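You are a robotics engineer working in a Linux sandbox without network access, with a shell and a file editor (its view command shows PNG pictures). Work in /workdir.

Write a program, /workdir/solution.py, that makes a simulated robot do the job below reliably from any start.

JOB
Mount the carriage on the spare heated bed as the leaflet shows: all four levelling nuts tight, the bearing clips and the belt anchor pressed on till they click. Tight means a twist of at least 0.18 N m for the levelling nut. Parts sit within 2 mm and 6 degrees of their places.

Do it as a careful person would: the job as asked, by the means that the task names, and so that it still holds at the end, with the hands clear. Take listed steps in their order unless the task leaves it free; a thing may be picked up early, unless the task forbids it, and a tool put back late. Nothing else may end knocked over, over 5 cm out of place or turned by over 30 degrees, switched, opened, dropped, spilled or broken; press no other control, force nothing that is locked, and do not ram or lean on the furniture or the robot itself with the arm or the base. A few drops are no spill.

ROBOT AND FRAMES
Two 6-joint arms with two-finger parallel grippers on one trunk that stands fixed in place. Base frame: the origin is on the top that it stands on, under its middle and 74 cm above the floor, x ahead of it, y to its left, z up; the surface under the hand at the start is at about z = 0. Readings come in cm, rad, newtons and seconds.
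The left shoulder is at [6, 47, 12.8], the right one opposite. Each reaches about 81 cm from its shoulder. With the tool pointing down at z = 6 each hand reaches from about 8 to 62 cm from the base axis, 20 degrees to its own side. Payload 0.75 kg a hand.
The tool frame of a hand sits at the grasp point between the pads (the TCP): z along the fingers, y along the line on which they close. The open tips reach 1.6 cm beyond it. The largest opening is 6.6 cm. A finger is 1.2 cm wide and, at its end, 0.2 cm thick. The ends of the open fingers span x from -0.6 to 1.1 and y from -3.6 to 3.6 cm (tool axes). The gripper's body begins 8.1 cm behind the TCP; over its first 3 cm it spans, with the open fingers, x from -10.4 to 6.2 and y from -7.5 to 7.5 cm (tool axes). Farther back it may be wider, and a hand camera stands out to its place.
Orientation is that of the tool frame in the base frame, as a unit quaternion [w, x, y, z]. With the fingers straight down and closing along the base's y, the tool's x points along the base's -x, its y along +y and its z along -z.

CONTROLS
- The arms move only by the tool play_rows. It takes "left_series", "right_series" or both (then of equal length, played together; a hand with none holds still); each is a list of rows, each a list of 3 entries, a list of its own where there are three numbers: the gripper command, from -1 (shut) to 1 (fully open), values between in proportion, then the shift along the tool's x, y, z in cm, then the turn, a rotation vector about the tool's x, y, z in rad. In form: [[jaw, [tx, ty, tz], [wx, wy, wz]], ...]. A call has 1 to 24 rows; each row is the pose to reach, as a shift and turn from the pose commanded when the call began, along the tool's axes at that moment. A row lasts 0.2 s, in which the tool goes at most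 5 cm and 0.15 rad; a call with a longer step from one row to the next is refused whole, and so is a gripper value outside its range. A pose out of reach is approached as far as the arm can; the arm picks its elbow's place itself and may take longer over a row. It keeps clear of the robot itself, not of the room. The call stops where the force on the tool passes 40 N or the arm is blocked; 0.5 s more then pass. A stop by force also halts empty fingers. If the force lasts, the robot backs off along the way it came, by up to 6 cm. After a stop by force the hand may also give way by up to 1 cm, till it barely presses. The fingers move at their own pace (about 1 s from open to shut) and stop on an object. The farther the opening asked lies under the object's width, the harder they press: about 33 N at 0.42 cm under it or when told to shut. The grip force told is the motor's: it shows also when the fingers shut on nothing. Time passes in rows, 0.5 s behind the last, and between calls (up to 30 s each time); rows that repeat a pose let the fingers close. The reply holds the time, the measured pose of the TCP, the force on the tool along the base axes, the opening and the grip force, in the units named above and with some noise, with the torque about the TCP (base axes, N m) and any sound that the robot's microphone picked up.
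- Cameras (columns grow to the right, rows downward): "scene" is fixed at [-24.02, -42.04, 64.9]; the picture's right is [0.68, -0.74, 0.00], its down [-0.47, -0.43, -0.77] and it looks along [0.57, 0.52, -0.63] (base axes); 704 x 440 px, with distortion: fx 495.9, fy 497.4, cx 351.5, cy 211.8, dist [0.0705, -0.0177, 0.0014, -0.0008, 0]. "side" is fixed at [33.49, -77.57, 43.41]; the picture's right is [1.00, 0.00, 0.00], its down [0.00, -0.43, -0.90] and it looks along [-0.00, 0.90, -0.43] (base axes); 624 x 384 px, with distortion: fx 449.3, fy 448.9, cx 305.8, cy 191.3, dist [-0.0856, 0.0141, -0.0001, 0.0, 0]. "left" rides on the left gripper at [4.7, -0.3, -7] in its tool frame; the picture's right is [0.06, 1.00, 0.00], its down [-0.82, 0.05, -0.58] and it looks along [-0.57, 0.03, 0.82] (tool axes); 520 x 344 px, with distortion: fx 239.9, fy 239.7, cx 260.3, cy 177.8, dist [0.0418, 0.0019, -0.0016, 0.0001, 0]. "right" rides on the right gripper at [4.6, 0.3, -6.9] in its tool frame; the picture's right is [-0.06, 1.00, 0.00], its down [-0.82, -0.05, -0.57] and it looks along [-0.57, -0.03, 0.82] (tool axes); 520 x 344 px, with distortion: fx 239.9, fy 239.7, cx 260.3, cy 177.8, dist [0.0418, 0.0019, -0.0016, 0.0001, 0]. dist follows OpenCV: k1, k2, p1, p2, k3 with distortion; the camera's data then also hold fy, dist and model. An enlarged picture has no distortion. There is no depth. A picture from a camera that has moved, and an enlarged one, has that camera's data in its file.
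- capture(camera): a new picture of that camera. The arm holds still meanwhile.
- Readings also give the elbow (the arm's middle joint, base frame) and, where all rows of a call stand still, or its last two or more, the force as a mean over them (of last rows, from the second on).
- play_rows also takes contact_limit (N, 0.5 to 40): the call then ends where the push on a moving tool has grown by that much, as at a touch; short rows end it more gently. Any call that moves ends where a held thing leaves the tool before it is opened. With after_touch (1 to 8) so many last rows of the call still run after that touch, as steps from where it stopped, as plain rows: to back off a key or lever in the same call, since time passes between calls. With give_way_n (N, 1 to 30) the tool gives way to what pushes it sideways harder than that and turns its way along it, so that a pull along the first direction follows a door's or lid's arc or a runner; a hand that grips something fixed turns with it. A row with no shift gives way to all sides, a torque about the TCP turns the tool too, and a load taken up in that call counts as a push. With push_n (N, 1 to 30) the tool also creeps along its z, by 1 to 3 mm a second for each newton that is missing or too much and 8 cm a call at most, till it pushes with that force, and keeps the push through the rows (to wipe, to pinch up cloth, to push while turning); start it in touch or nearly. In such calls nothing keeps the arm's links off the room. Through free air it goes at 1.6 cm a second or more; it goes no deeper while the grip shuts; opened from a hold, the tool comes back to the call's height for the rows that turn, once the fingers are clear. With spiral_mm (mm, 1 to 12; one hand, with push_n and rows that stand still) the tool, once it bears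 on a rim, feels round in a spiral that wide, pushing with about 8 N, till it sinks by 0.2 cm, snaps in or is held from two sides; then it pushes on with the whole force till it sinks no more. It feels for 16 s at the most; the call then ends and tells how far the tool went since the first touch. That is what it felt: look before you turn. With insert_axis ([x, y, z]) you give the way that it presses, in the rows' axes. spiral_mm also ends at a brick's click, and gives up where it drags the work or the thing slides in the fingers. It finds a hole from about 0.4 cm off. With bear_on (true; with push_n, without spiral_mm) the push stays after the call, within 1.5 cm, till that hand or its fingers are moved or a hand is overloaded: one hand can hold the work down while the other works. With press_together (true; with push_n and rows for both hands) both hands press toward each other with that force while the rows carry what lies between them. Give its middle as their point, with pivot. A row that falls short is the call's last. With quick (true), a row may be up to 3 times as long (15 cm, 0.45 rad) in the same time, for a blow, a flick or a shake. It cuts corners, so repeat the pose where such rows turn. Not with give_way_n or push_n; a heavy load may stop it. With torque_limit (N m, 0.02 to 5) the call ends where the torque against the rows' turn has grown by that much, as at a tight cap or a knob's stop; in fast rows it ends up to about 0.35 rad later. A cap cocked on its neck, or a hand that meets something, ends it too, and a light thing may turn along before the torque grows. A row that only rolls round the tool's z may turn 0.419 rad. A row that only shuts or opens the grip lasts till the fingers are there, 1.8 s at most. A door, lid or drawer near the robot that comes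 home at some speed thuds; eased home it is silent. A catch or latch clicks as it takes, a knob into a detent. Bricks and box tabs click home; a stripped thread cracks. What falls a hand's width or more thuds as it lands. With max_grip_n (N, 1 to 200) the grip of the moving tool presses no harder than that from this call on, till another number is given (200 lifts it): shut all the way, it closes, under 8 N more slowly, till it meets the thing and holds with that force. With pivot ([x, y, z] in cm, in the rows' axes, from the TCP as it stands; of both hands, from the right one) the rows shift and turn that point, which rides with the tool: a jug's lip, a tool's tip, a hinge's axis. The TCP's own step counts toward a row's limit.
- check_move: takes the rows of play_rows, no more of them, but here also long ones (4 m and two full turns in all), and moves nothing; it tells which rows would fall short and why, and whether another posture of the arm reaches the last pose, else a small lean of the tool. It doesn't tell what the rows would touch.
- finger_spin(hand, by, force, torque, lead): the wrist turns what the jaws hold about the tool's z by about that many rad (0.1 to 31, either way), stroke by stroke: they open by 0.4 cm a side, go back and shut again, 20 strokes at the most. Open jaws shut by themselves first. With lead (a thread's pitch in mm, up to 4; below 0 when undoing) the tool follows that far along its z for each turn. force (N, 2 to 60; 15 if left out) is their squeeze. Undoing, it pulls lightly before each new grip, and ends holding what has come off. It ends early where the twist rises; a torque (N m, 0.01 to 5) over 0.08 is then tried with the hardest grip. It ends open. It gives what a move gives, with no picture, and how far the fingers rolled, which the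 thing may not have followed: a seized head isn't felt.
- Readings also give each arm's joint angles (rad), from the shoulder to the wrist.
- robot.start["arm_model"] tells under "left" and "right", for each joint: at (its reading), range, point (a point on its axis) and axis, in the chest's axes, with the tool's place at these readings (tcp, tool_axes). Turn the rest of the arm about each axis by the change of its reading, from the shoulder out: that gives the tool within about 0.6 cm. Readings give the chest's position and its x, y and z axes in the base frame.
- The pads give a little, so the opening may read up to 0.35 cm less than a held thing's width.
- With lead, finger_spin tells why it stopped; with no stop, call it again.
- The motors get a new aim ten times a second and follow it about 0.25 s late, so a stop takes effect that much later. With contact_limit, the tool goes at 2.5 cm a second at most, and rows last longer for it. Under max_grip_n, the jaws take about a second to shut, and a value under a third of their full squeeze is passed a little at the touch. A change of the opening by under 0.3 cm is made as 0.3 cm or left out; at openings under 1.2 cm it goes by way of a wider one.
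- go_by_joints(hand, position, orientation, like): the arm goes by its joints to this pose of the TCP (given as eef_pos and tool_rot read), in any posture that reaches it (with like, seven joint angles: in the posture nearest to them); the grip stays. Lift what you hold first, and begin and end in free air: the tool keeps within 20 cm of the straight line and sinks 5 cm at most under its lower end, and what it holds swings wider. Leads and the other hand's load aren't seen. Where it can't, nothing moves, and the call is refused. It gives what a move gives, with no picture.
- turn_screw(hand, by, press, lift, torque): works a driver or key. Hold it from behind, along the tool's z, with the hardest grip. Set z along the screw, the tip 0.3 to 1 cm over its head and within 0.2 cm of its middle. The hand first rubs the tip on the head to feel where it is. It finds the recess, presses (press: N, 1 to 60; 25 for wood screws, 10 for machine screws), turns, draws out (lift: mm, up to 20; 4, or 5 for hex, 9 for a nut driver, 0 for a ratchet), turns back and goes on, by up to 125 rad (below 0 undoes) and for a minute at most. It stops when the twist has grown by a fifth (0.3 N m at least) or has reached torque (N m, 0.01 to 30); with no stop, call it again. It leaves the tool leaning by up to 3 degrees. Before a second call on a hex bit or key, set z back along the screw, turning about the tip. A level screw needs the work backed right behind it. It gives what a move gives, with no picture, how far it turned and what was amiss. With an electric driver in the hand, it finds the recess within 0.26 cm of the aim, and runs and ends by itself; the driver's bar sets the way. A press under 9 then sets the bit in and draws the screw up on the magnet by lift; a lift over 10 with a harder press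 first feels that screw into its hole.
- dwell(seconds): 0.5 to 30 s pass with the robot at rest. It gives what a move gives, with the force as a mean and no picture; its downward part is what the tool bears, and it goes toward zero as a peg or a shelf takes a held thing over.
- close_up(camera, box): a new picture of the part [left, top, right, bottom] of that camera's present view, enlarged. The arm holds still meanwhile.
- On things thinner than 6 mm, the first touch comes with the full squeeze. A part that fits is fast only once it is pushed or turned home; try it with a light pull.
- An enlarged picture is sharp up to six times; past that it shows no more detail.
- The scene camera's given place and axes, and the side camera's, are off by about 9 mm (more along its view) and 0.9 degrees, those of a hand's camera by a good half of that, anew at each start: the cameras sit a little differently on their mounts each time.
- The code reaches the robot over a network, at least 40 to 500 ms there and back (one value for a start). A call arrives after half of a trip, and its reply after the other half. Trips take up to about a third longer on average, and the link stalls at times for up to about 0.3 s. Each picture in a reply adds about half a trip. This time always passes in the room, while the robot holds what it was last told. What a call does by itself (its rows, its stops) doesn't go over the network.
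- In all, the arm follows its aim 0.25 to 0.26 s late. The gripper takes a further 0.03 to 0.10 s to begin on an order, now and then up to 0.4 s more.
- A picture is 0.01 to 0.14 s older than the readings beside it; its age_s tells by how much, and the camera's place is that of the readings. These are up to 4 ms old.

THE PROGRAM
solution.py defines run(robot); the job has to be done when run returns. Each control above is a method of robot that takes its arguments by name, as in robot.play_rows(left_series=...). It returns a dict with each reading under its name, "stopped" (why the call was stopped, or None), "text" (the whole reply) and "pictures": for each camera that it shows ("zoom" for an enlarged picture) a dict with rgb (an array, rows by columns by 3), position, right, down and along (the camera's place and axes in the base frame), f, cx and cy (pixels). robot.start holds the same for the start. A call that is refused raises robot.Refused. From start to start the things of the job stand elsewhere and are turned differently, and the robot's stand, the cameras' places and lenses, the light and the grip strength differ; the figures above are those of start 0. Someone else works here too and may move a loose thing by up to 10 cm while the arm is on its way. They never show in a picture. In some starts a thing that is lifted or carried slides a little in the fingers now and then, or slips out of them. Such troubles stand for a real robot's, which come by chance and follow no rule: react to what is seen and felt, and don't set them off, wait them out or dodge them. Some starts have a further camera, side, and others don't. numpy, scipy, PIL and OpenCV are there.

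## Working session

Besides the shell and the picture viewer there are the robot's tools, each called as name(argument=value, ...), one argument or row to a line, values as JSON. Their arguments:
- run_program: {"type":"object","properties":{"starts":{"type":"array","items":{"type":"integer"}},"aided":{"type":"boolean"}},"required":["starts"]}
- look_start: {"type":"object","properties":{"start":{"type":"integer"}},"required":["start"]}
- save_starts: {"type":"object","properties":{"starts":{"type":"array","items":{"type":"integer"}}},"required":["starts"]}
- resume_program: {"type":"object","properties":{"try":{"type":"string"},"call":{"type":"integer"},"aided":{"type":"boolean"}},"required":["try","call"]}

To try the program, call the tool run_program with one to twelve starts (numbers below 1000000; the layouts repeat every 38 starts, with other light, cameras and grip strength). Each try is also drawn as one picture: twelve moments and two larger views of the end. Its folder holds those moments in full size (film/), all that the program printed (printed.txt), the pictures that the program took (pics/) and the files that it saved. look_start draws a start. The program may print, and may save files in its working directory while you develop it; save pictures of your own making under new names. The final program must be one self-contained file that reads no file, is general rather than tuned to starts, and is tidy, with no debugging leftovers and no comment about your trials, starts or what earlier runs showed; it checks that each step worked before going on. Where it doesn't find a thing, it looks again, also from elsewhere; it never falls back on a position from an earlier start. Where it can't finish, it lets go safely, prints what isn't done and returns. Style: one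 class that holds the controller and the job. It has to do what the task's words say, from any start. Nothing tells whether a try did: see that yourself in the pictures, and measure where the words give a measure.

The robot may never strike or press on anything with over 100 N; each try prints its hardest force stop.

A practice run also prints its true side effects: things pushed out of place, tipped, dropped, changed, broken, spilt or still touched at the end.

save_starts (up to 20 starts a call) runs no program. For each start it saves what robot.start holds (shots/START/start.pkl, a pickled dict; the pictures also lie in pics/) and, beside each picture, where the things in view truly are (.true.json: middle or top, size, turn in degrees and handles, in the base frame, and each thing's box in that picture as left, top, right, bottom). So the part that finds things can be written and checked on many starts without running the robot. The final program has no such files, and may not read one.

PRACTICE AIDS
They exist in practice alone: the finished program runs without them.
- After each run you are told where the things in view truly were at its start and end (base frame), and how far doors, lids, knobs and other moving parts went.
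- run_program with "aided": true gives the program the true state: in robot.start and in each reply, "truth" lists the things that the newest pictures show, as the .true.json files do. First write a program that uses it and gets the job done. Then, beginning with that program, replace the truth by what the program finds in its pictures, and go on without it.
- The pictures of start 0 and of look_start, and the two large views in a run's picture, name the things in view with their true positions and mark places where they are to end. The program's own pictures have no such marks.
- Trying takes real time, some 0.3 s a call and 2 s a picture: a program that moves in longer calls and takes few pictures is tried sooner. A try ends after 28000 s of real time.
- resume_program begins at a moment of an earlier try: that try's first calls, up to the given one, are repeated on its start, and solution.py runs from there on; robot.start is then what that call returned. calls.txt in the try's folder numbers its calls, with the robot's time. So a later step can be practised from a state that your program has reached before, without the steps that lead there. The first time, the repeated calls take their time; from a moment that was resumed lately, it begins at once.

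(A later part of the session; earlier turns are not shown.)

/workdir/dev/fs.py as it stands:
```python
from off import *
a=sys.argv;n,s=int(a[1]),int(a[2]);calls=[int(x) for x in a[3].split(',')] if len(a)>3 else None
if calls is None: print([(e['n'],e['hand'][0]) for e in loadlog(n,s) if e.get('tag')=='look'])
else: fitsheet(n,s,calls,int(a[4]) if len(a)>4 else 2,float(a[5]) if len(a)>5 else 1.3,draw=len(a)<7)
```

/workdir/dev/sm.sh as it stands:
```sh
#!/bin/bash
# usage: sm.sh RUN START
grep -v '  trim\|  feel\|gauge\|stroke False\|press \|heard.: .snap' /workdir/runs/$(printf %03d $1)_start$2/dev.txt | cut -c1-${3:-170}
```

run_program(
  starts=[80,89,98,105,112,82,83,84,86,88,94,111],
)

```text
start 80: the program ran to its end; ended at 2602 s after 1454 calls; force stops 0; side effects: none; picture: runs/040_start80/film.png
truly, at the start (base frame, cm): bed carriage middle [29.1, 41.6, 1.5], turned 165.0 degrees; silicone spacer middle [13.8, 7.4, 0.9], turned -135.0 degrees; linear bearing middle [27.4, -14.4, 0.7], turned 135.0 degrees; silicone spacer middle [18.9, 6.2, 0.9], turned 130.0 degrees; linear bearing middle [47.2, -7.4, 0.7], turned -159.0 degrees; silicone spacer middle [17.5, -25.8, 0.9], turned -17.0 degrees; linear bearing middle [21.6, -16.9, 0.7], turned -44.0 degrees; silicone spacer middle [46.1, -25.2, 0.9], turned 97.0 degrees; linear bearing middle [52.5, 0.8, 0.7], turned -25.0 degrees; levelling nut middle [44.8, -15.6, 0.5], turned -22.0 degrees; levelling nut middle [17.7, 17.1, 0.5], turned -131.0 degrees; levelling nut middle [6.9, -12.5, 0.5], turned 23.0 degrees; levelling nut middle [51.9, -26.2, 0.5], turned 155.0 degrees; bearing clip middle [64.9, -19.3, 1.0], turned 165.0 degrees; bearing clip middle [48.5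, 15.6, 1.0], turned -146.0 degrees; bearing clip middle [25.5, -8.5, 1.0], turned 125.0 degrees
truly, at the end (base frame, cm): bed carriage middle [34.7, 8.0, 3.5], turned 90.0 degrees; silicone spacer middle [42.3, 18.0, 2.0], turned -98.0 degrees; linear bearing middle [31.3, 13.3, 4.0], turned 90.0 degrees; silicone spacer middle [27.2, 18.0, 2.0], turned 142.0 degrees; linear bearing middle [31.3, 2.9, 4.0], turned -91.0 degrees; silicone spacer middle [27.2, -2.1, 2.0], turned -8.0 degrees; linear bearing middle [38.0, 2.8, 4.0], turned 90.0 degrees; silicone spacer middle [42.2, -2.1, 2.0], turned 158.0 degrees; linear bearing middle [38.1, 13.3, 4.0], turned -90.0 degrees; levelling nut middle [42.2, 18.0, 3.8], turned -68.0 degrees; levelling nut middle [27.2, 18.0, 3.8], turned -150.0 degrees; levelling nut middle [42.2, -2.0, 3.8], turned -27.0 degrees; levelling nut middle [27.2, -2.0, 3.8], turned 135.0 degrees; bearing clip middle [38.1, 13.2, 4.3], turned -90.0 degrees; bearing clip middle [38.1, 2.8, 4.3], turned 90.0 degrees; bearing clip middle [31.3, 13.3, 4.3], turned 90.0 degrees
press None stops None

start 89: the program ran to its end; ended at 3175 s after 1768 calls; force stops 1, the hardest at 40 N; side effects: none; picture: runs/040_start89/film.png
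truly, at the start (base frame, cm): bed carriage middle [25.1, 36.4, 1.5], turned 76.0 degrees; silicone spacer middle [51.8, 3.1, 0.9], turned 178.0 degrees; linear bearing middle [21.1, 15.2, 0.7], turned 141.0 degrees; silicone spacer middle [36.8, -33.3, 0.9], turned -143.0 degrees; linear bearing middle [46.7, -2.1, 0.7], turned 106.0 degrees; silicone spacer middle [42.4, -23.1, 0.9], turned -4.0 degrees; linear bearing middle [47.3, 3.0, 0.7], turned 130.0 degrees; silicone spacer middle [25.5, -9.1, 0.9], turned 115.0 degrees; linear bearing middle [56.0, -16.0, 0.7], turned -153.0 degrees; levelling nut middle [55.4, -24.2, 0.5], turned 176.0 degrees; levelling nut middle [48.7, -20.0, 0.5], turned -110.0 degrees; levelling nut middle [51.3, 9.2, 0.5], turned -73.0 degrees; levelling nut middle [47.8, -10.2, 0.5], turned -74.0 degrees; bearing clip middle [19.9, -26.2, 1.0], turned 25.0 degrees; bearing clip middle [30.0, -19.3, 1.0], turned -136.0 degrees; bearing clip middle [53.0, -3.8, 1.0], turned 162.0 degrees
truly, at the end (base frame, cm): bed carriage middle [34.7, 8.1, 3.5], turned 90.0 degrees; silicone spacer middle [42.2, 18.0, 2.0], turned 95.0 degrees; linear bearing middle [38.0, 2.9, 4.0], turned -90.0 degrees; silicone spacer middle [42.2, -2.0, 2.0], turned -68.0 degrees; linear bearing middle [38.1, 13.3, 4.0], turned 90.0 degrees; silicone spacer middle [27.2, -1.9, 2.0], turned 43.0 degrees; linear bearing middle [31.2, 13.3, 4.0], turned 90.0 degrees; silicone spacer middle [27.3, 18.0, 2.0], turned 158.0 degrees; linear bearing middle [31.3, 2.9, 4.0], turned -90.0 degrees; levelling nut middle [27.2, -2.0, 3.8], turned 173.0 degrees; levelling nut middle [42.2, 18.0, 3.8], turned -136.0 degrees; levelling nut middle [27.2, 18.0, 3.8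], turned -137.0 degrees; levelling nut middle [42.2, -2.0, 3.8], turned -59.0 degrees; bearing clip middle [38.1, 2.9, 4.3], turned -90.0 degrees; bearing clip middle [31.3, 2.9, 4.3], turned 90.0 degrees; bearing clip middle [38.1, 13.3, 4.3], turned 90.0 degrees
press None stops 1, the hardest at 40 N

start 98: the program ran to its end; ended at 2519 s after 1728 calls; force stops 0; side effects: none; picture: runs/040_start98/film.png
truly, at the start (base frame, cm): bed carriage middle [32.6, 36.8, 1.9], turned -177.0 degrees; silicone spacer middle [47.6, 5.2, 0.9], turned -112.0 degrees; linear bearing middle [51.2, 10.0, 0.7], turned -87.0 degrees; silicone spacer middle [20.2, 10.1, 0.9], turned 174.0 degrees; linear bearing middle [13.6, 1.6, 0.7], turned -168.0 degrees; silicone spacer middle [37.1, -31.9, 0.9], turned 88.0 degrees; linear bearing middle [24.9, -11.8, 0.7], turned -103.0 degrees; silicone spacer middle [53.7, -20.0, 0.9], turned 75.0 degrees; linear bearing middle [50.7, 0.9, 0.7], turned 152.0 degrees; levelling nut middle [20.1, -23.8, 0.5], turned -8.0 degrees; levelling nut middle [30.1, -27.2, 0.5], turned -94.0 degrees; levelling nut middle [42.3, -19.6, 0.5], turned 179.0 degrees; levelling nut middle [29.4, -18.7, 0.5], turned 101.0 degrees; bearing clip middle [43.8, -9.0, 1.0], turned -6.0 degrees; bearing clip middle [67.1, -16.9, 1.0], turned 178.0 degrees; bearing clip middle [31.5, -32.6, 1.0], turned 14.0 degrees
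truly, at the end (base frame, cm): bed carriage middle [34.7, 8.1, 3.5], turned 90.0 degrees; silicone spacer middle [27.2, 18.1, 2.0], turned -127.0 degrees; linear bearing middle [31.3, 13.3, 4.0], turned -90.0 degrees; silicone spacer middle [42.2, -1.9, 2.0], turned -163.0 degrees; linear bearing middle [38.1, 2.9, 4.0], turned -90.0 degrees; silicone spacer middle [42.2, 18.0, 2.0], turned 94.0 degrees; linear bearing middle [31.2, 2.9, 4.0], turned -90.0 degrees; silicone spacer middle [27.2, -2.0, 2.0], turned 105.0 degrees; linear bearing middle [38.1, 13.3, 4.0], turned -90.0 degrees; levelling nut middle [27.2, -1.9, 3.8], turned -84.0 degrees; levelling nut middle [42.2, 18.1, 3.8], turned 177.0 degrees; levelling nut middle [27.2, 18.1, 3.8], turned 137.0 degrees; levelling nut middle [42.2, -1.9, 3.8], turned 104.0 degrees; bearing clip middle [38.1, 2.9, 4.3], turned -90.0 degrees; bearing clip middle [38.1, 13.3, 4.3], turned 90.0 degrees; bearing clip middle [31.3, 13.3, 4.3], turned 90.0 degrees
press None stops None

start 105: the program ran to its end; ended at 1906 s after 1205 calls; force stops 0; side effects: none; picture: runs/040_start105/film.png
truly, at the start (base frame, cm): bed carriage middle [30.4, 49.6, 1.9], turned 128.0 degrees; silicone spacer middle [25.3, -9.7, 0.9], turned -164.0 degrees; linear bearing middle [12.9, -5.6, 0.7], turned -131.0 degrees; silicone spacer middle [19.0, 12.5, 0.9], turned 117.0 degrees; linear bearing middle [55.5, -13.3, 0.7], turned -62.0 degrees; silicone spacer middle [51.8, -1.4, 0.9], turned -125.0 degrees; linear bearing middle [8.4, 0.8, 0.7], turned -75.0 degrees; silicone spacer middle [46.8, 11.1, 0.9], turned 85.0 degrees; linear bearing middle [46.8, -19.5, 0.7], turned -149.0 degrees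; levelling nut middle [19.6, -9.5, 0.5], turned -90.0 degrees; levelling nut middle [19.9, 6.8, 0.5], turned 172.0 degrees; levelling nut middle [51.4, 15.7, 0.5], turned 161.0 degrees; levelling nut middle [50.5, 4.8, 0.5], turned -114.0 degrees; bearing clip middle [62.4, -10.5, 1.0], turned 48.0 degrees; bearing clip middle [45.9, -7.5, 1.0], turned 66.0 degrees; bearing clip middle [26.2, -0.1, 1.0], turned 102.0 degrees
truly, at the end (base frame, cm): bed carriage middle [34.7, 18.1, 3.5], turned 90.0 degrees; silicone spacer middle [27.2, 8.0, 2.0], turned -162.0 degrees; linear bearing middle [38.1, 13.0, 4.0], turned 90.0 degrees; silicone spacer middle [42.2, 8.0, 2.0], turned -53.0 degrees; linear bearing middle [31.2, 13.0, 4.0], turned 90.0 degrees; silicone spacer middle [42.2, 28.1, 2.0], turned 9.0 degrees; linear bearing middle [38.1, 23.3, 4.0], turned -91.0 degrees; silicone spacer middle [27.3, 28.1, 2.0], turned 34.0 degrees; linear bearing middle [31.2, 23.4, 4.0], turned -91.0 degrees; levelling nut middle [27.2, 8.1, 3.8], turned -119.0 degrees; levelling nut middle [42.2, 8.1, 3.8], turned -50.0 degrees; levelling nut middle [27.3, 28.1, 3.8], turned 143.0 degrees; levelling nut middle [42.3, 28.1, 3.8], turned 144.0 degrees; bearing clip middle [62.4, -10.5, 1.0], turned 48.0 degrees; bearing clip middle [45.9, -7.5, 1.0], turned 66.0 degrees; bearing clip middle [38.1, 12.9, 4.3], turned -90.0 degrees
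Not done: no clip could be picked up. Still to be mounted: {'clip': 3, 'anchor': 1}
press None stops None

start 112: the program ran to its end; ended at 2564 s after 1466 calls; force stops 1, the hardest at 40 N; side effects: none; picture: runs/040_start112/film.png
truly, at the start (base frame, cm): bed carriage middle [49.4, 42.8, 1.7], turned -17.0 degrees; silicone spacer middle [32.0, -30.5, 0.9], turned 134.0 degrees; linear bearing middle [17.0, 5.2, 0.7], turned 176.0 degrees; silicone spacer middle [30.3, -24.0, 0.9], turned -72.0 degrees; linear bearing middle [18.8, -16.1, 0.7], turned -176.0 degrees; silicone spacer middle [18.9, -31.2, 0.9], turned -27.0 degrees; linear bearing middle [54.1, -27.3, 0.7], turned -83.0 degrees; silicone spacer middle [20.6, 0.6, 0.9], turned 117.0 degrees; linear bearing middle [27.8, -33.2, 0.7], turned 35.0 degrees; levelling nut middle [50.8, 18.1, 0.5], turned 42.0 degrees; levelling nut middle [29.4, -10.5, 0.5], turned 24.0 degrees; levelling nut middle [43.8, -15.1, 0.5], turned -179.0 degrees; levelling nut middle [51.5, 4.3, 0.5], turned -136.0 degrees; bearing clip middle [48.1, -3.2, 1.0], turned 24.0 degrees; bearing clip middle [41.9, -24.8, 1.0], turned 18.0 degrees; bearing clip middle [14.9, -1.7, 1.0], turned 63.0 degrees
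truly, at the end (base frame, cm): bed carriage middle [34.7, 8.1, 3.5], turned -90.0 degrees; silicone spacer middle [42.2, -2.0, 2.0], turned -158.0 degrees; linear bearing middle [38.1, 2.9, 4.0], turned -90.0 degrees; silicone spacer middle [42.3, 17.9, 2.0], turned -94.0 degrees; linear bearing middle [38.1, 13.3, 4.0], turned -91.0 degrees; silicone spacer middle [27.3, -2.0, 2.0], turned -8.0 degrees; linear bearing middle [31.3, 2.9, 4.1], turned -90.0 degrees; silicone spacer middle [27.3, 18.0, 2.0], turned 157.0 degrees; linear bearing middle [31.3, 13.3, 4.0], turned 90.0 degrees; levelling nut middle [27.3, 18.0, 3.8], turned -7.0 degrees; levelling nut middle [27.3, -2.0, 3.8], turned -9.0 degrees; levelling nut middle [42.3, -2.0, 3.8], turned 150.0 degrees; levelling nut middle [42.3, 18.0, 3.8], turned 119.0 degrees; bearing clip middle [38.1, 13.3, 4.3], turned -90.0 degrees; bearing clip middle [31.3, 2.9, 4.3], turned -90.0 degrees; bearing clip middle [38.1, 2.9, 4.3], turned -90.0 degrees
press None stops 1, the hardest at 40 N

start 82: the program ran to its end; ended at 2502 s after 1425 calls; force stops 0; side effects: none; picture: runs/040_start82/film.png
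truly, at the start (base frame, cm): bed carriage middle [34.2, 38.0, 1.9], turned 124.0 degrees; silicone spacer middle [22.7, 17.6, 0.9], turned 52.0 degrees; linear bearing middle [53.9, -23.7, 0.7], turned 61.0 degrees; silicone spacer middle [23.5, -10.2, 0.9], turned -13.0 degrees; linear bearing middle [49.1, 18.8, 0.7], turned 70.0 degrees; silicone spacer middle [22.9, -14.7, 0.9], turned 71.0 degrees; linear bearing middle [17.8, -6.5, 0.7], turned 21.0 degrees; silicone spacer middle [4.3, -12.5, 0.9], turned 179.0 degrees; linear bearing middle [50.2, -36.9, 0.7], turned -78.0 degrees; levelling nut middle [12.6, 7.4, 0.5], turned 178.0 degrees; levelling nut middle [43.7, -12.9, 0.5], turned 51.0 degrees; levelling nut middle [50.5, 9.5, 0.5], turned -50.0 degrees; levelling nut middle [50.9, -10.3, 0.5], turned 87.0 degrees; bearing clip middle [42.0, -19.5, 1.0], turned -135.0 degrees; bearing clip middle [48.5, 2.0, 1.0], turned 114.0 degrees; bearing clip middle [48.0, -30.9, 1.0], turned 107.0 degrees
truly, at the end (base frame, cm): bed carriage middle [34.7, 8.1, 3.5], turned 90.0 degrees; silicone spacer middle [27.2, 18.1, 2.0], turned 8.0 degrees; linear bearing middle [31.3, 2.9, 4.0], turned 89.0 degrees; silicone spacer middle [27.3, -2.0, 2.0], turned -8.0 degrees; linear bearing middle [31.3, 13.4, 4.0], turned 90.0 degrees; silicone spacer middle [42.2, -1.9, 2.0], turned 111.0 degrees; linear bearing middle [38.1, 2.9, 4.0], turned -90.0 degrees; silicone spacer middle [42.2, 18.0, 2.0], turned 172.0 degrees; linear bearing middle [38.1, 13.3, 4.0], turned -91.0 degrees; levelling nut middle [27.2, 18.1, 3.8], turned 165.0 degrees; levelling nut middle [42.2, -1.9, 3.8], turned 67.0 degrees; levelling nut middle [42.2, 18.1, 3.8], turned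 -166.0 degrees; levelling nut middle [27.2, -1.9, 3.8], turned 71.0 degrees; bearing clip middle [31.3, 13.3, 4.3], turned 90.0 degrees; bearing clip middle [38.1, 13.3, 4.3], turned 90.0 degrees; bearing clip middle [38.1, 2.9, 4.3], turned 90.0 degrees
press None stops None

start 83: the program ran to its end; ended at 2365 s after 1585 calls; force stops 0; side effects: none; picture: runs/040_start83/film.png
truly, at the start (base frame, cm): bed carriage middle [33.5, 38.0, 1.9], turned -137.0 degrees; silicone spacer middle [30.3, -30.4, 0.9], turned -132.0 degrees; linear bearing middle [20.5, 13.8, 0.7], turned -170.0 degrees; silicone spacer middle [13.3, -31.2, 0.9], turned -85.0 degrees; linear bearing middle [54.1, -33.6, 0.7], turned 63.0 degrees; silicone spacer middle [12.6, 7.0, 0.9], turned 74.0 degrees; linear bearing middle [16.0, -0.1, 0.7], turned 83.0 degrees; silicone spacer middle [46.6, -14.1, 0.9], turned 169.0 degrees; linear bearing middle [27.8, -12.4, 0.7], turned -33.0 degrees; levelling nut middle [48.3, 16.0, 0.5], turned 164.0 degrees; levelling nut middle [57.8, -21.0, 0.5], turned -74.0 degrees; levelling nut middle [50.1, -0.6, 0.5], turned 71.0 degrees; levelling nut middle [43.3, -21.0, 0.5], turned -6.0 degrees; bearing clip middle [42.4, -10.9, 1.0], turned -101.0 degrees; bearing clip middle [21.7, -23.5, 1.0], turned 40.0 degrees; bearing clip middle [51.2, -18.4, 1.0], turned -29.0 degrees
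truly, at the end (base frame, cm): bed carriage middle [34.8, 8.1, 3.5], turned 90.0 degrees; silicone spacer middle [42.3, 18.0, 2.0], turned -144.0 degrees; linear bearing middle [31.4, 13.3, 4.0], turned 90.0 degrees; linear bearing middle [31.3, 2.9, 4.0], turned 90.0 degrees; silicone spacer middle [27.3, 18.0, 2.0], turned 113.0 degrees; linear bearing middle [38.1, 3.0, 4.0], turned -90.0 degrees; silicone spacer middle [42.2, -1.9, 2.0], turned -144.0 degrees; linear bearing middle [38.1, 13.4, 4.0], turned -90.0 degrees; levelling nut middle [27.3, 18.1, 3.8], turned 133.0 degrees; levelling nut middle [27.2, -1.9, 3.8], turned 21.0 degrees; levelling nut middle [42.3, 18.1, 3.8], turned 158.0 degrees; levelling nut middle [42.2, -1.9, 3.8], turned 21.0 degrees; bearing clip middle [31.3, 2.9, 4.3], turned -90.0 degrees; bearing clip middle [38.2, 13.3, 4.3], turned -91.0 degrees; bearing clip middle [31.4, 13.3, 4.3], turned 89.0 degrees; bearing clip middle [38.1, 2.9, 4.3], turned 90.0 degrees
press None stops None

start 84: the program ran to its end; ended at 2266 s after 1441 calls; force stops 0; side effects: none; picture: runs/040_start84/film.png
truly, at the start (base frame, cm): bed carriage middle [30.4, 51.7, 1.8], turned -124.0 degrees; silicone spacer middle [16.2, 27.7, 0.9], turned -167.0 degrees; linear bearing middle [44.0, 13.4, 0.7], turned 62.0 degrees; silicone spacer middle [42.3, 5.4, 0.9], turned 63.0 degrees; linear bearing middle [43.0, -7.0, 0.7], turned -33.0 degrees; silicone spacer middle [15.5, -7.5, 0.9], turned -36.0 degrees; linear bearing middle [19.4, -6.7, 0.7], turned 88.0 degrees; silicone spacer middle [22.8, 2.5, 0.9], turned -28.0 degrees; linear bearing middle [13.3, 20.9, 0.7], turned 42.0 degrees; levelling nut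 middle [25.2, -11.6, 0.5], turned -177.0 degrees; levelling nut middle [6.6, -16.9, 0.5], turned -177.0 degrees; levelling nut middle [50.0, -3.5, 0.5], turned 104.0 degrees; levelling nut middle [36.8, -14.5, 0.5], turned -174.0 degrees; bearing clip middle [8.6, 21.3, 1.0], turned 53.0 degrees; bearing clip middle [12.3, -17.3, 1.0], turned -55.0 degrees; bearing clip middle [17.6, -18.1, 1.0], turned 3.0 degrees
truly, at the end (base frame, cm): bed carriage middle [29.7, 18.1, 3.5], turned 90.0 degrees; silicone spacer middle [37.3, 28.0, 2.0], turned 156.0 degrees; linear bearing middle [26.3, 23.3, 4.0], turned 90.0 degrees; silicone spacer middle [37.2, 8.0, 2.0], turned -128.0 degrees; linear bearing middle [26.2, 12.9, 4.0], turned -90.0 degrees; silicone spacer middle [22.2, 8.0, 2.0], turned 9.0 degrees; linear bearing middle [33.0, 12.9, 4.0], turned -90.0 degrees; silicone spacer middle [22.2, 28.1, 2.0], turned -22.0 degrees; linear bearing middle [33.0, 23.3, 4.0], turned 90.0 degrees; levelling nut middle [22.2, 28.0, 3.8], turned 26.0 degrees; levelling nut middle [37.2, 8.0, 3.8], turned 137.0 degrees; levelling nut middle [37.2, 28.0, 3.8], turned 58.0 degrees; levelling nut middle [22.2, 8.0, 3.8], turned 180.0 degrees; bearing clip middle [33.1, 12.9, 4.3], turned -90.0 degrees; bearing clip middle [26.3, 12.9, 4.3], turned 90.0 degrees; bearing clip middle [26.3, 23.3, 4.3], turned 89.0 degrees
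press None stops None

start 86: the program ran to its end; ended at 2452 s after 1442 calls; force stops 0; side effects: none; picture: runs/040_start86/film.png
truly, at the start (base frame, cm): bed carriage middle [31.1, 37.5, 1.7], turned 34.0 degrees; silicone spacer middle [48.1, 16.1, 0.9], turned -92.0 degrees; linear bearing middle [37.3, 21.6, 0.7], turned 94.0 degrees; silicone spacer middle [43.5, -25.8, 0.9], turned 126.0 degrees; linear bearing middle [9.6, -22.1, 0.7], turned -96.0 degrees; silicone spacer middle [44.3, -21.3, 0.9], turned -95.0 degrees; linear bearing middle [48.5, -19.7, 0.7], turned 166.0 degrees; silicone spacer middle [18.6, 5.4, 0.9], turned 105.0 degrees; linear bearing middle [44.0, -6.8, 0.7], turned -132.0 degrees; levelling nut middle [23.8, -20.6, 0.5], turned 41.0 degrees; levelling nut middle [31.0, -30.3, 0.5], turned -51.0 degrees; levelling nut middle [32.0, -8.6, 0.5], turned -50.0 degrees; levelling nut middle [52.3, 1.4, 0.5], turned 78.0 degrees; bearing clip middle [48.9, -8.9, 1.0], turned -84.0 degrees; bearing clip middle [64.2, -25.3, 1.0], turned 69.0 degrees; bearing clip middle [21.7, -8.4, 1.0], turned -112.0 degrees
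truly, at the end (base frame, cm): bed carriage middle [34.7, 8.0, 3.5], turned -90.0 degrees; silicone spacer middle [27.2, 17.9, 2.0], turned -113.0 degrees; linear bearing middle [38.0, 13.3, 4.0], turned 90.0 degrees; silicone spacer middle [42.2, 18.0, 2.0], turned 127.0 degrees; linear bearing middle [38.0, 2.9, 4.0], turned 90.0 degrees; silicone spacer middle [27.2, -2.0, 2.0], turned -59.0 degrees; linear bearing middle [31.3, 13.3, 4.0], turned -90.0 degrees; silicone spacer middle [42.2, -2.0, 2.0], turned 112.0 degrees; linear bearing middle [31.2, 2.8, 4.0], turned -90.0 degrees; levelling nut middle [42.2, 18.0, 3.8], turned -90.0 degrees; levelling nut middle [27.2, -2.0, 3.8], turned -54.0 degrees; levelling nut middle [42.2, -2.0, 3.8], turned -60.0 degrees; levelling nut middle [27.2, 18.0, 3.8], turned 37.0 degrees; bearing clip middle [31.3, 2.9, 4.3], turned -90.0 degrees; bearing clip middle [38.1, 13.2, 4.3], turned -90.0 degrees; bearing clip middle [38.1, 2.8, 4.3], turned 90.0 degrees
press None stops None

start 88: the program ran to its end; ended at 2412 s after 1422 calls; force stops 0; side effects: none; picture: runs/040_start88/film.png
truly, at the start (base frame, cm): bed carriage middle [35.6, 48.4, 1.8], turned -72.0 degrees; silicone spacer middle [27.2, -22.8, 0.9], turned 72.0 degrees; linear bearing middle [41.8, 13.6, 0.7], turned 94.0 degrees; silicone spacer middle [19.4, -23.3, 0.9], turned -59.0 degrees; linear bearing middle [42.5, 3.3, 0.7], turned -31.0 degrees; silicone spacer middle [21.3, -0.5, 0.9], turned -42.0 degrees; linear bearing middle [23.1, -4.7, 0.7], turned -1.0 degrees; silicone spacer middle [42.8, -23.2, 0.9], turned -20.0 degrees; linear bearing middle [23.1, -16.9, 0.7], turned 153.0 degrees; levelling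 nut middle [40.7, -4.3, 0.5], turned 47.0 degrees; levelling nut middle [32.3, 2.4, 0.5], turned -179.0 degrees; levelling nut middle [11.5, -5.5, 0.5], turned 36.0 degrees; levelling nut middle [13.1, 16.4, 0.5], turned -153.0 degrees; bearing clip middle [4.5, -8.6, 1.0], turned 93.0 degrees; bearing clip middle [17.6, 7.1, 1.0], turned 166.0 degrees; bearing clip middle [53.1, -3.8, 1.0], turned -165.0 degrees
truly, at the end (base frame, cm): bed carriage middle [29.7, 18.1, 3.5], turned -90.0 degrees; silicone spacer middle [37.2, 28.1, 2.0], turned 38.0 degrees; linear bearing middle [33.0, 23.4, 4.0], turned -90.0 degrees; silicone spacer middle [22.2, 28.1, 2.0], turned 15.0 degrees; linear bearing middle [26.2, 23.4, 4.0], turned -90.0 degrees; silicone spacer middle [37.2, 8.1, 2.0], turned 144.0 degrees; linear bearing middle [33.0, 13.0, 4.0], turned 90.0 degrees; silicone spacer middle [22.2, 8.0, 2.0], turned 17.0 degrees; linear bearing middle [26.2, 13.0, 4.0], turned 90.0 degrees; levelling nut middle [37.2, 28.1, 3.8], turned -60.0 degrees; levelling nut middle [22.2, 28.1, 3.8], turned 165.0 degrees; levelling nut middle [22.2, 8.1, 3.8], turned -13.0 degrees; levelling nut middle [37.2, 8.1, 3.8], turned 17.0 degrees; bearing clip middle [26.3, 12.9, 4.3], turned -90.0 degrees; bearing clip middle [26.3, 23.3, 4.3], turned 90.0 degrees; bearing clip middle [33.1, 23.3, 4.3], turned 90.0 degrees
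press None stops None

start 94: the program ran to its end; ended at 2281 s after 1305 calls; force stops 1, the hardest at 40 N; side effects: none; picture: runs/040_start94/film.png
truly, at the start (base frame, cm): bed carriage middle [30.1, 41.5, 1.8], turned -139.0 degrees; silicone spacer middle [14.0, 0.4, 0.9], turned 163.0 degrees; linear bearing middle [49.0, 14.3, 0.7], turned -92.0 degrees; silicone spacer middle [17.9, 0.7, 0.9], turned -2.0 degrees; linear bearing middle [22.5, -19.6, 0.7], turned 73.0 degrees; silicone spacer middle [22.9, -28.2, 0.9], turned -115.0 degrees; linear bearing middle [59.7, -13.0, 0.7], turned -78.0 degrees; silicone spacer middle [48.3, -29.7, 0.9], turned -87.0 degrees; linear bearing middle [30.0, -12.3, 0.7], turned -83.0 degrees; levelling nut middle [38.7, -7.7, 0.5], turned -90.0 degrees; levelling nut middle [45.0, -10.5, 0.5], turned 150.0 degrees; levelling nut middle [46.6, -19.7, 0.5], turned -140.0 degrees; levelling nut middle [52.0, 1.4, 0.5], turned -24.0 degrees; bearing clip middle [28.3, -22.4, 1.0], turned -43.0 degrees; bearing clip middle [53.6, -16.7, 1.0], turned -132.0 degrees; bearing clip middle [11.1, 7.1, 1.0], turned -146.0 degrees
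truly, at the end (base frame, cm): bed carriage middle [34.7, 8.1, 3.5], turned 90.0 degrees; silicone spacer middle [27.2, -2.0, 2.0], turned 127.0 degrees; linear bearing middle [38.1, 2.9, 4.0], turned 90.0 degrees; silicone spacer middle [27.3, 18.0, 2.0], turned 21.0 degrees; linear bearing middle [31.2, 2.9, 4.0], turned 90.0 degrees; silicone spacer middle [42.2, -2.0, 2.0], turned -83.0 degrees; linear bearing middle [60.5, -7.0, 0.8], turned -99.0 degrees; linear bearing middle [31.3, 13.4, 4.0], turned -90.0 degrees; levelling nut middle [27.3, 18.0, 3.8], turned -89.0 degrees; levelling nut middle [27.2, -2.0, 3.8], turned 113.0 degrees; levelling nut middle [42.2, -2.0, 3.8], turned -136.0 degrees; levelling nut middle [42.3, 18.0, 3.8], turned -76.0 degrees; bearing clip middle [28.3, -22.4, 1.0], turned -43.0 degrees; bearing clip middle [53.6, -16.7, 1.0], turned -132.0 degrees; bearing clip middle [11.1, 7.1, 1.0], turned -146.0 degrees; bearing clip middle [17.6, -21.9, 1.0], turned -110.0 degrees
Not done: no bearing could be picked up. Still to be mounted: {'bearing': 1, 'clip': 4, 'anchor': 1}
press None stops 1, the hardest at 40 N

start 111: the program ran to its end; ended at 2361 s after 1448 calls; force stops 0; side effects: none; picture: runs/040_start111/film.png
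truly, at the start (base frame, cm): bed carriage middle [32.6, 31.8, 1.8], turned 163.0 degrees; silicone spacer middle [44.0, -8.7, 0.9], turned -87.0 degrees; linear bearing middle [54.2, -34.1, 0.7], turned -106.0 degrees; silicone spacer middle [30.7, -10.9, 0.9], turned -121.0 degrees; linear bearing middle [16.5, 11.8, 0.7], turned -120.0 degrees; silicone spacer middle [28.3, -26.8, 0.9], turned -66.0 degrees; linear bearing middle [21.5, -32.4, 0.7], turned -130.0 degrees; silicone spacer middle [40.5, -21.3, 0.9], turned -82.0 degrees; linear bearing middle [61.3, -13.8, 0.7], turned 108.0 degrees; levelling nut middle [56.9, -22.8, 0.5], turned 162.0 degrees; levelling nut middle [49.6, 8.3, 0.5], turned -63.0 degrees; levelling nut middle [48.7, -31.1, 0.5], turned -40.0 degrees; levelling nut middle [55.4, -16.1, 0.5], turned 47.0 degrees; bearing clip middle [48.2, -15.4, 1.0], turned -2.0 degrees; bearing clip middle [21.3, -3.6, 1.0], turned 70.0 degrees; bearing clip middle [26.3, -10.0, 1.0], turned 166.0 degrees
truly, at the end (base frame, cm): bed carriage middle [34.7, 8.1, 3.5], turned 90.0 degrees; linear bearing middle [31.2, 13.4, 4.0], turned -90.0 degrees; silicone spacer middle [27.2, 18.1, 2.0], turned -114.0 degrees; linear bearing middle [38.0, 13.4, 4.0], turned -90.0 degrees; silicone spacer middle [42.2, -2.0, 2.0], turned -22.0 degrees; linear bearing middle [38.0, 3.0, 4.0], turned -90.0 degrees; linear bearing middle [31.2, 2.9, 4.0], turned 90.0 degrees; levelling nut middle [42.2, -1.9, 3.8], turned 179.0 degrees; levelling nut middle [27.2, 18.1, 3.8], turned -156.0 degrees; levelling nut middle [27.2, -1.9, 3.8], turned -24.0 degrees; levelling nut middle [42.2, 18.1, 3.8], turned 24.0 degrees; bearing clip middle [31.3, 2.9,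 4.3], turned -90.0 degrees; bearing clip middle [38.1, 2.9, 4.3], turned -90.0 degrees; bearing clip middle [31.3, 13.3, 4.3], turned -90.0 degrees; bearing clip middle [38.1, 13.3, 4.3], turned -90.0 degrees; belt anchor middle [34.7, 8.1, 4.4], turned 90.0 degrees
press None stops None
```

```bash
cd /workdir/dev; for s in 80 89 98 105 112 82 83 84 86 88 94 111; do echo "== $s: fitted $(grep -c '== fitted' ../runs/040_start$s/dev.txt) snaps $(grep -c "heard.: .snap" ../runs/040_start$s/dev.txt)"; grep 'AMISS\|ASIDE\|SLIP\|missed\|NOTE' ../runs/040_start$s/dev.txt | grep -v "'snap'" | cut -c1-170; done
```

```text
== 80: fitted 18 snaps 5
== 89: fitted 18 snaps 5
[263 494s] NOTE play_rows {'stopped': 'stopped in row 6 (left hand): the held thing left the tool; the commanded pose is now the measured one'}
[264 495s] SLIP the carriage has slipped out of the left hand
[916 1729s] AMISS bearing
[924 1744s] SET ASIDE bearing
[976 1832s] AMISS bearing
[984 1847s] SET ASIDE bearing
[1079 2021s] NOTE play_rows {'right hand out of reach, approached as far as the arm can': 'row 10 (row 10: joint 6 at its end (1 is at the shoulder); short by 0.1 cm and 
[1080 2022s] NOTE play_rows {'right hand out of reach, approached as far as the arm can': 'row 1 (row 1: joint 6 at its end (1 is at the shoulder); short by 1.0 cm and 0.
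[1081 2023s] NOTE play_rows {'right hand out of reach, approached as far as the arm can': 'row 1 (row 1: joint 6 at its end (1 is at the shoulder); short by 0.7 cm and 0.
[1082 2024s] NOTE play_rows {'right hand out of reach, approached as far as the arm can': 'row 1 (row 1: joint 6 at its end (1 is at the shoulder); short by 0.6 cm and 0.
[1084 2027s] NOTE play_rows {'right hand out of reach, approached as far as the arm can': 'row 1 (row 1: joint 6 at its end (1 is at the shoulder); short by 0.7 cm and 0.
[1105 2057s] NOTE play_rows {'right hand out of reach, approached as far as the arm can': 'row 3 (row 3: joint 2 at its end (1 is at the shoulder); short by 1.3 cm and 0.
[1106 2059s] NOTE play_rows {'right hand out of reach, approached as far as the arm can': 'row 3 (row 3: joint 2 at its end (1 is at the shoulder); short by 2.9 cm and 0.
[1108 2061s] NOTE play_rows {'right hand out of reach, approached as far as the arm can': 'row 1 (row 1: joint 2 at its end (1 is at the shoulder); short by 0.5 cm and 0.
[1115 2071s] missed 0.0 2.4
[1160 2150s] NOTE play_rows {'stopped': 'stopped in row 3 (right hand): the force on the tool passed its limit at 40 N (the readings are from after the stop); the command
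[1345 2416s] SET ASIDE bearing
== 98: fitted 18 snaps 5
[1021 1542s] AMISS bearing
[1030 1555s] SET ASIDE bearing
== 105: fitted 14 snaps 1
[895 1434s] missed 0.0 1.505632437744217
[1123 1764s] missed 1.36 2.88
== 112: fitted 18 snaps 5
== 82: fitted 18 snaps 5
== 83: fitted 18 snaps 5
== 84: fitted 18 snaps 5
== 86: fitted 18 snaps 5
== 88: fitted 18 snaps 5
== 94: fitted 12 snaps 0
[233 406s] NOTE play_rows {'stopped': 'stopped in row 1 (left hand): the force on the tool passed its limit at 40 N (the readings are from after the stop); the commanded 
[1100 1854s] missed 0.0 1.505632437744217
[1120 1882s] missed 0.0 1.505632437744217
[1149 1922s] missed 0.0 1.505632437744217
== 111: fitted 18 snaps 5
```

```bash
cd /workdir/dev; ./sm.sh 40 105 900 | head -1; ./sm.sh 40 105 170 | grep -v 'grip \|sight\|misfit' | tail -22; python fs.py 40 105 | tr -d " '" | tail -c 700; echo; ./sm.sh 40 94 900 | head -1;  ./sm.sh 40 94 170 | grep -v 'grip \|sight\|misfit' | tail -20; python fs.py 40 94 | tr -d " '" | tail -c 1500
```

```text
[73 146s] [34.48 18.19  1.1 ] [('ca', 29.8, 49.5), ('nu', 50.8, 15.5), ('sp', 46.2, 10.9), ('sp', 18.3, 12.4), ('nu', 19.9, 6.9), ('sp', 25.4, -9.8), ('nu', 19.8, -9.5), ('be', 13.0, -5.5), ('be', 8.6, 0.6), ('cl', 28.9, -17.7), ('cl', 26.2, -0.1), ('cl', 45.9, -7.1), ('sp', 51.8, -0.9), ('nu', 50.5, 5.3), ('be', 55.8, -12.8), ('be', 47.1, -19.2), ('an', 49.2, -13.5), ('cl', 62.6, -10.1)]
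[969 1546s] picked bearing [8.36 0.58 0.03] [-0.08 -0.07  2.52] 1.38 right (20, 270) [0. 0. 0.]
[1001 1595s] picked bearing [17.68 -0.02 -0.07] [ 0.21 -0.15  2.45] 2.3 left (0, 180) [0. 0. 0.]
[1018 1618s] stop 0.06 [0. 0.] [-0.01 -0.02 -0.06]
[1022 1622s] == fitted bearing
[1036 1644s] picked clip [26.09  0.08 -0.11] [ 0.34 -0.05  2.34] 2.79 left (0, 270) [0. 0. 0.]
[1059 1678s] stop 0.47 [0. 0.] [ 0.04 -0.01 -0.47]
[1068 1688s] stop 0.45 [ 0.   -0.04] [ 0.03 -0.03 -0.45]
[1085 1708s] stop 0.48 [ 0.   -0.04] [ 0.03 -0.02 -0.48]
[1097 1722s] stop 0.21 [ 0.   -0.06] [-0.07 -0.03 -0.21]
[1105 1732s] == fitted clip
[1123 1764s] missed 1.36 2.88
[1202 1899s] Traceback (most recent call last):
  File "solution.py", line 1720, in work
    self.mount_part(kind, seat)
    ~~~~~~~~~~~~~~~^^^^^^^^^^^^
  File "solution.py", line 1674, in mount_part
    if self.fit_part(self.fetch(kind, seat), seat):
                     ~~~~~~~~~~^^^^^^^^^^^^
  File "solution.py", line 1456, in fetch
    raise RuntimeError(f"no {kind} could be picked up")
RuntimeError: no clip could be picked up

,l),(651,l),(653,l),(665,l),(668,l),(669,l),(694,l),(703,l),(708,l),(717,l),(723,l),(728,l),(736,l),(743,l),(761,l),(763,l),(777,l),(780,l),(781,l),(789,l),(790,l),(801,l),(807,r),(809,r),(833,l),(835,l),(848,l),(851,l),(852,l),(867,l),(873,r),(875,r),(901,r),(903,r),(926,l),(928,l),(942,l),(945,l),(946,l),(956,l),(963,r),(965,r),(988,l),(990,l),(1007,l),(1010,l),(1011,l),(1022,l),(1026,l),(1028,l),(1043,l),(1046,l),(1047,l),(1062,l),(1063,l),(1071,l),(1072,l),(1088,l),(1089,l),(1113,r),(1115,r),(1129,r),(1132,r),(1136,r),(1139,r),(1143,r),(1146,r),(1150,r),(1153,r),(1157,r),(1160,r),(1164,r),(1167,r),(1171,r),(1174,r),(1178,r),(1181,r),(1185,r),(1188,r),(1192,r),(1195,r),(1199,r),(1202,r)]

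[73 157s] [36.13  7.7   1.1 ] [('ca', 31.0, 40.5), ('nu', 52.1, -0.2), ('be', 49.5, 12.7), ('cl', 11.1, 6.4), ('sp', 24.0, -28.5), ('be', 31.1, -12.6), ('be', 22.9, -19.9), ('cl', 29.4, -22.7), ('cl', 18.7, -22.1), ('sp', 19.0, 0.6), ('sp', 15.1, 0.3), ('nu', 46.1, -11.0), ('nu', 39.7, -8.1), ('sp', 49.4, -30.3), ('nu', 47.7, -20.2), ('cl', 54.8, -17.2), ('an', 51.9, -11.1), ('be', 61.0, -13.4), ('nu', 53.1, 1.0)]
[1017 1730s] picked bearing [15.73  3.35 -0.1 ] [0.26 0.06 2.16] 2.27 left (0, 180) [0. 0. 0.]
[1036 1756s] stop 0.10 [0. 0.] [ 0.02 -0.05 -0.1 ]
[1040 1761s] == fitted bearing
[1058 1792s] picked bearing [ 23.53 -19.66   0.  ] [ 0.45 -0.29  2.3 ] 2.27 right (-10, 180) [0. 0. 0.]
[1076 1818s] stop 0.09 [0. 0.] [ 0.03  0.05 -0.1 ]
[1080 1823s] == fitted bearing
[1100 1854s] missed 0.0 1.505632437744217
[1120 1882s] missed 0.0 1.505632437744217
[1149 1922s] missed 0.0 1.505632437744217
[1302 2273s] Traceback (most recent call last):
  File "solution.py", line 1720, in work
    self.mount_part(kind, seat)
    ~~~~~~~~~~~~~~~^^^^^^^^^^^^
  File "solution.py", line 1674, in mount_part
    if self.fit_part(self.fetch(kind, seat), seat):
                     ~~~~~~~~~~^^^^^^^^^^^^
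  File "solution.py", line 1456, in fetch
    raise RuntimeError(f"no {kind} could be picked up")
RuntimeError: no bearing could be picked up

(51,r),(56,r),(58,r),(60,r),(62,r),(65,r),(67,r),(69,r),(71,r),(73,r),(77,r),(79,r),(93,r),(96,r),(97,r),(107,r),(114,l),(116,l),(129,l),(132,l),(133,l),(144,l),(150,r),(152,r),(167,r),(170,r),(171,r),(181,r),(185,r),(187,r),(222,l),(224,l),(239,l),(242,l),(243,l),(257,l),(262,l),(265,l),(268,l),(270,l),(287,l),(290,l),(304,l),(310,r),(312,r),(322,r),(325,r),(326,r),(336,r),(337,r),(363,r),(365,r),(367,r),(373,r),(378,r),(389,r),(405,r),(425,r),(431,r),(447,r),(459,r),(471,r),(480,r),(489,r),(517,l),(519,l),(533,l),(536,l),(537,l),(559,l),(570,l),(576,l),(582,l),(587,l),(596,l),(601,l),(608,l),(634,r),(636,r),(648,r),(651,r),(652,r),(681,r),(694,r),(701,r),(706,r),(716,r),(722,r),(727,r),(740,r),(765,r),(771,r),(790,r),(792,r),(820,l),(822,l),(834,l),(837,l),(838,l),(860,l),(876,l),(882,l),(888,l),(893,l),(898,l),(903,l),(911,l),(930,l),(932,l),(948,l),(951,l),(952,l),(967,l),(973,r),(975,r),(1005,l),(1007,l),(1022,l),(1025,l),(1026,l),(1040,l),(1047,r),(1049,r),(1063,r),(1066,r),(1067,r),(1080,r),(1084,r),(1086,r),(1106,r),(1108,r),(1126,r),(1128,r),(1155,r),(1158,r),(1161,r),(1165,r),(1169,r),(1174,l),(1176,l),(1178,l),(1182,l),(1184,l),(1190,r),(1192,r),(1194,r),(1196,r),(1198,r),(1203,l),(1205,l),(1207,l),(1210,l),(1215,l),(1221,r),(1223,r),(1225,r),(1227,r),(1229,r),(1233,l),(1235,l),(1237,l),(1241,l),(1243,l),(1248,r),(1250,r),(1252,r),(1254,r),(1256,r),(1262,l),(1265,l),(1268,l),(1271,l),(1274,l),(1277,l),(1280,l),(1284,l),(1288,l),(1293,l),(1296,l),(1299,l),(1302,l)]
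```

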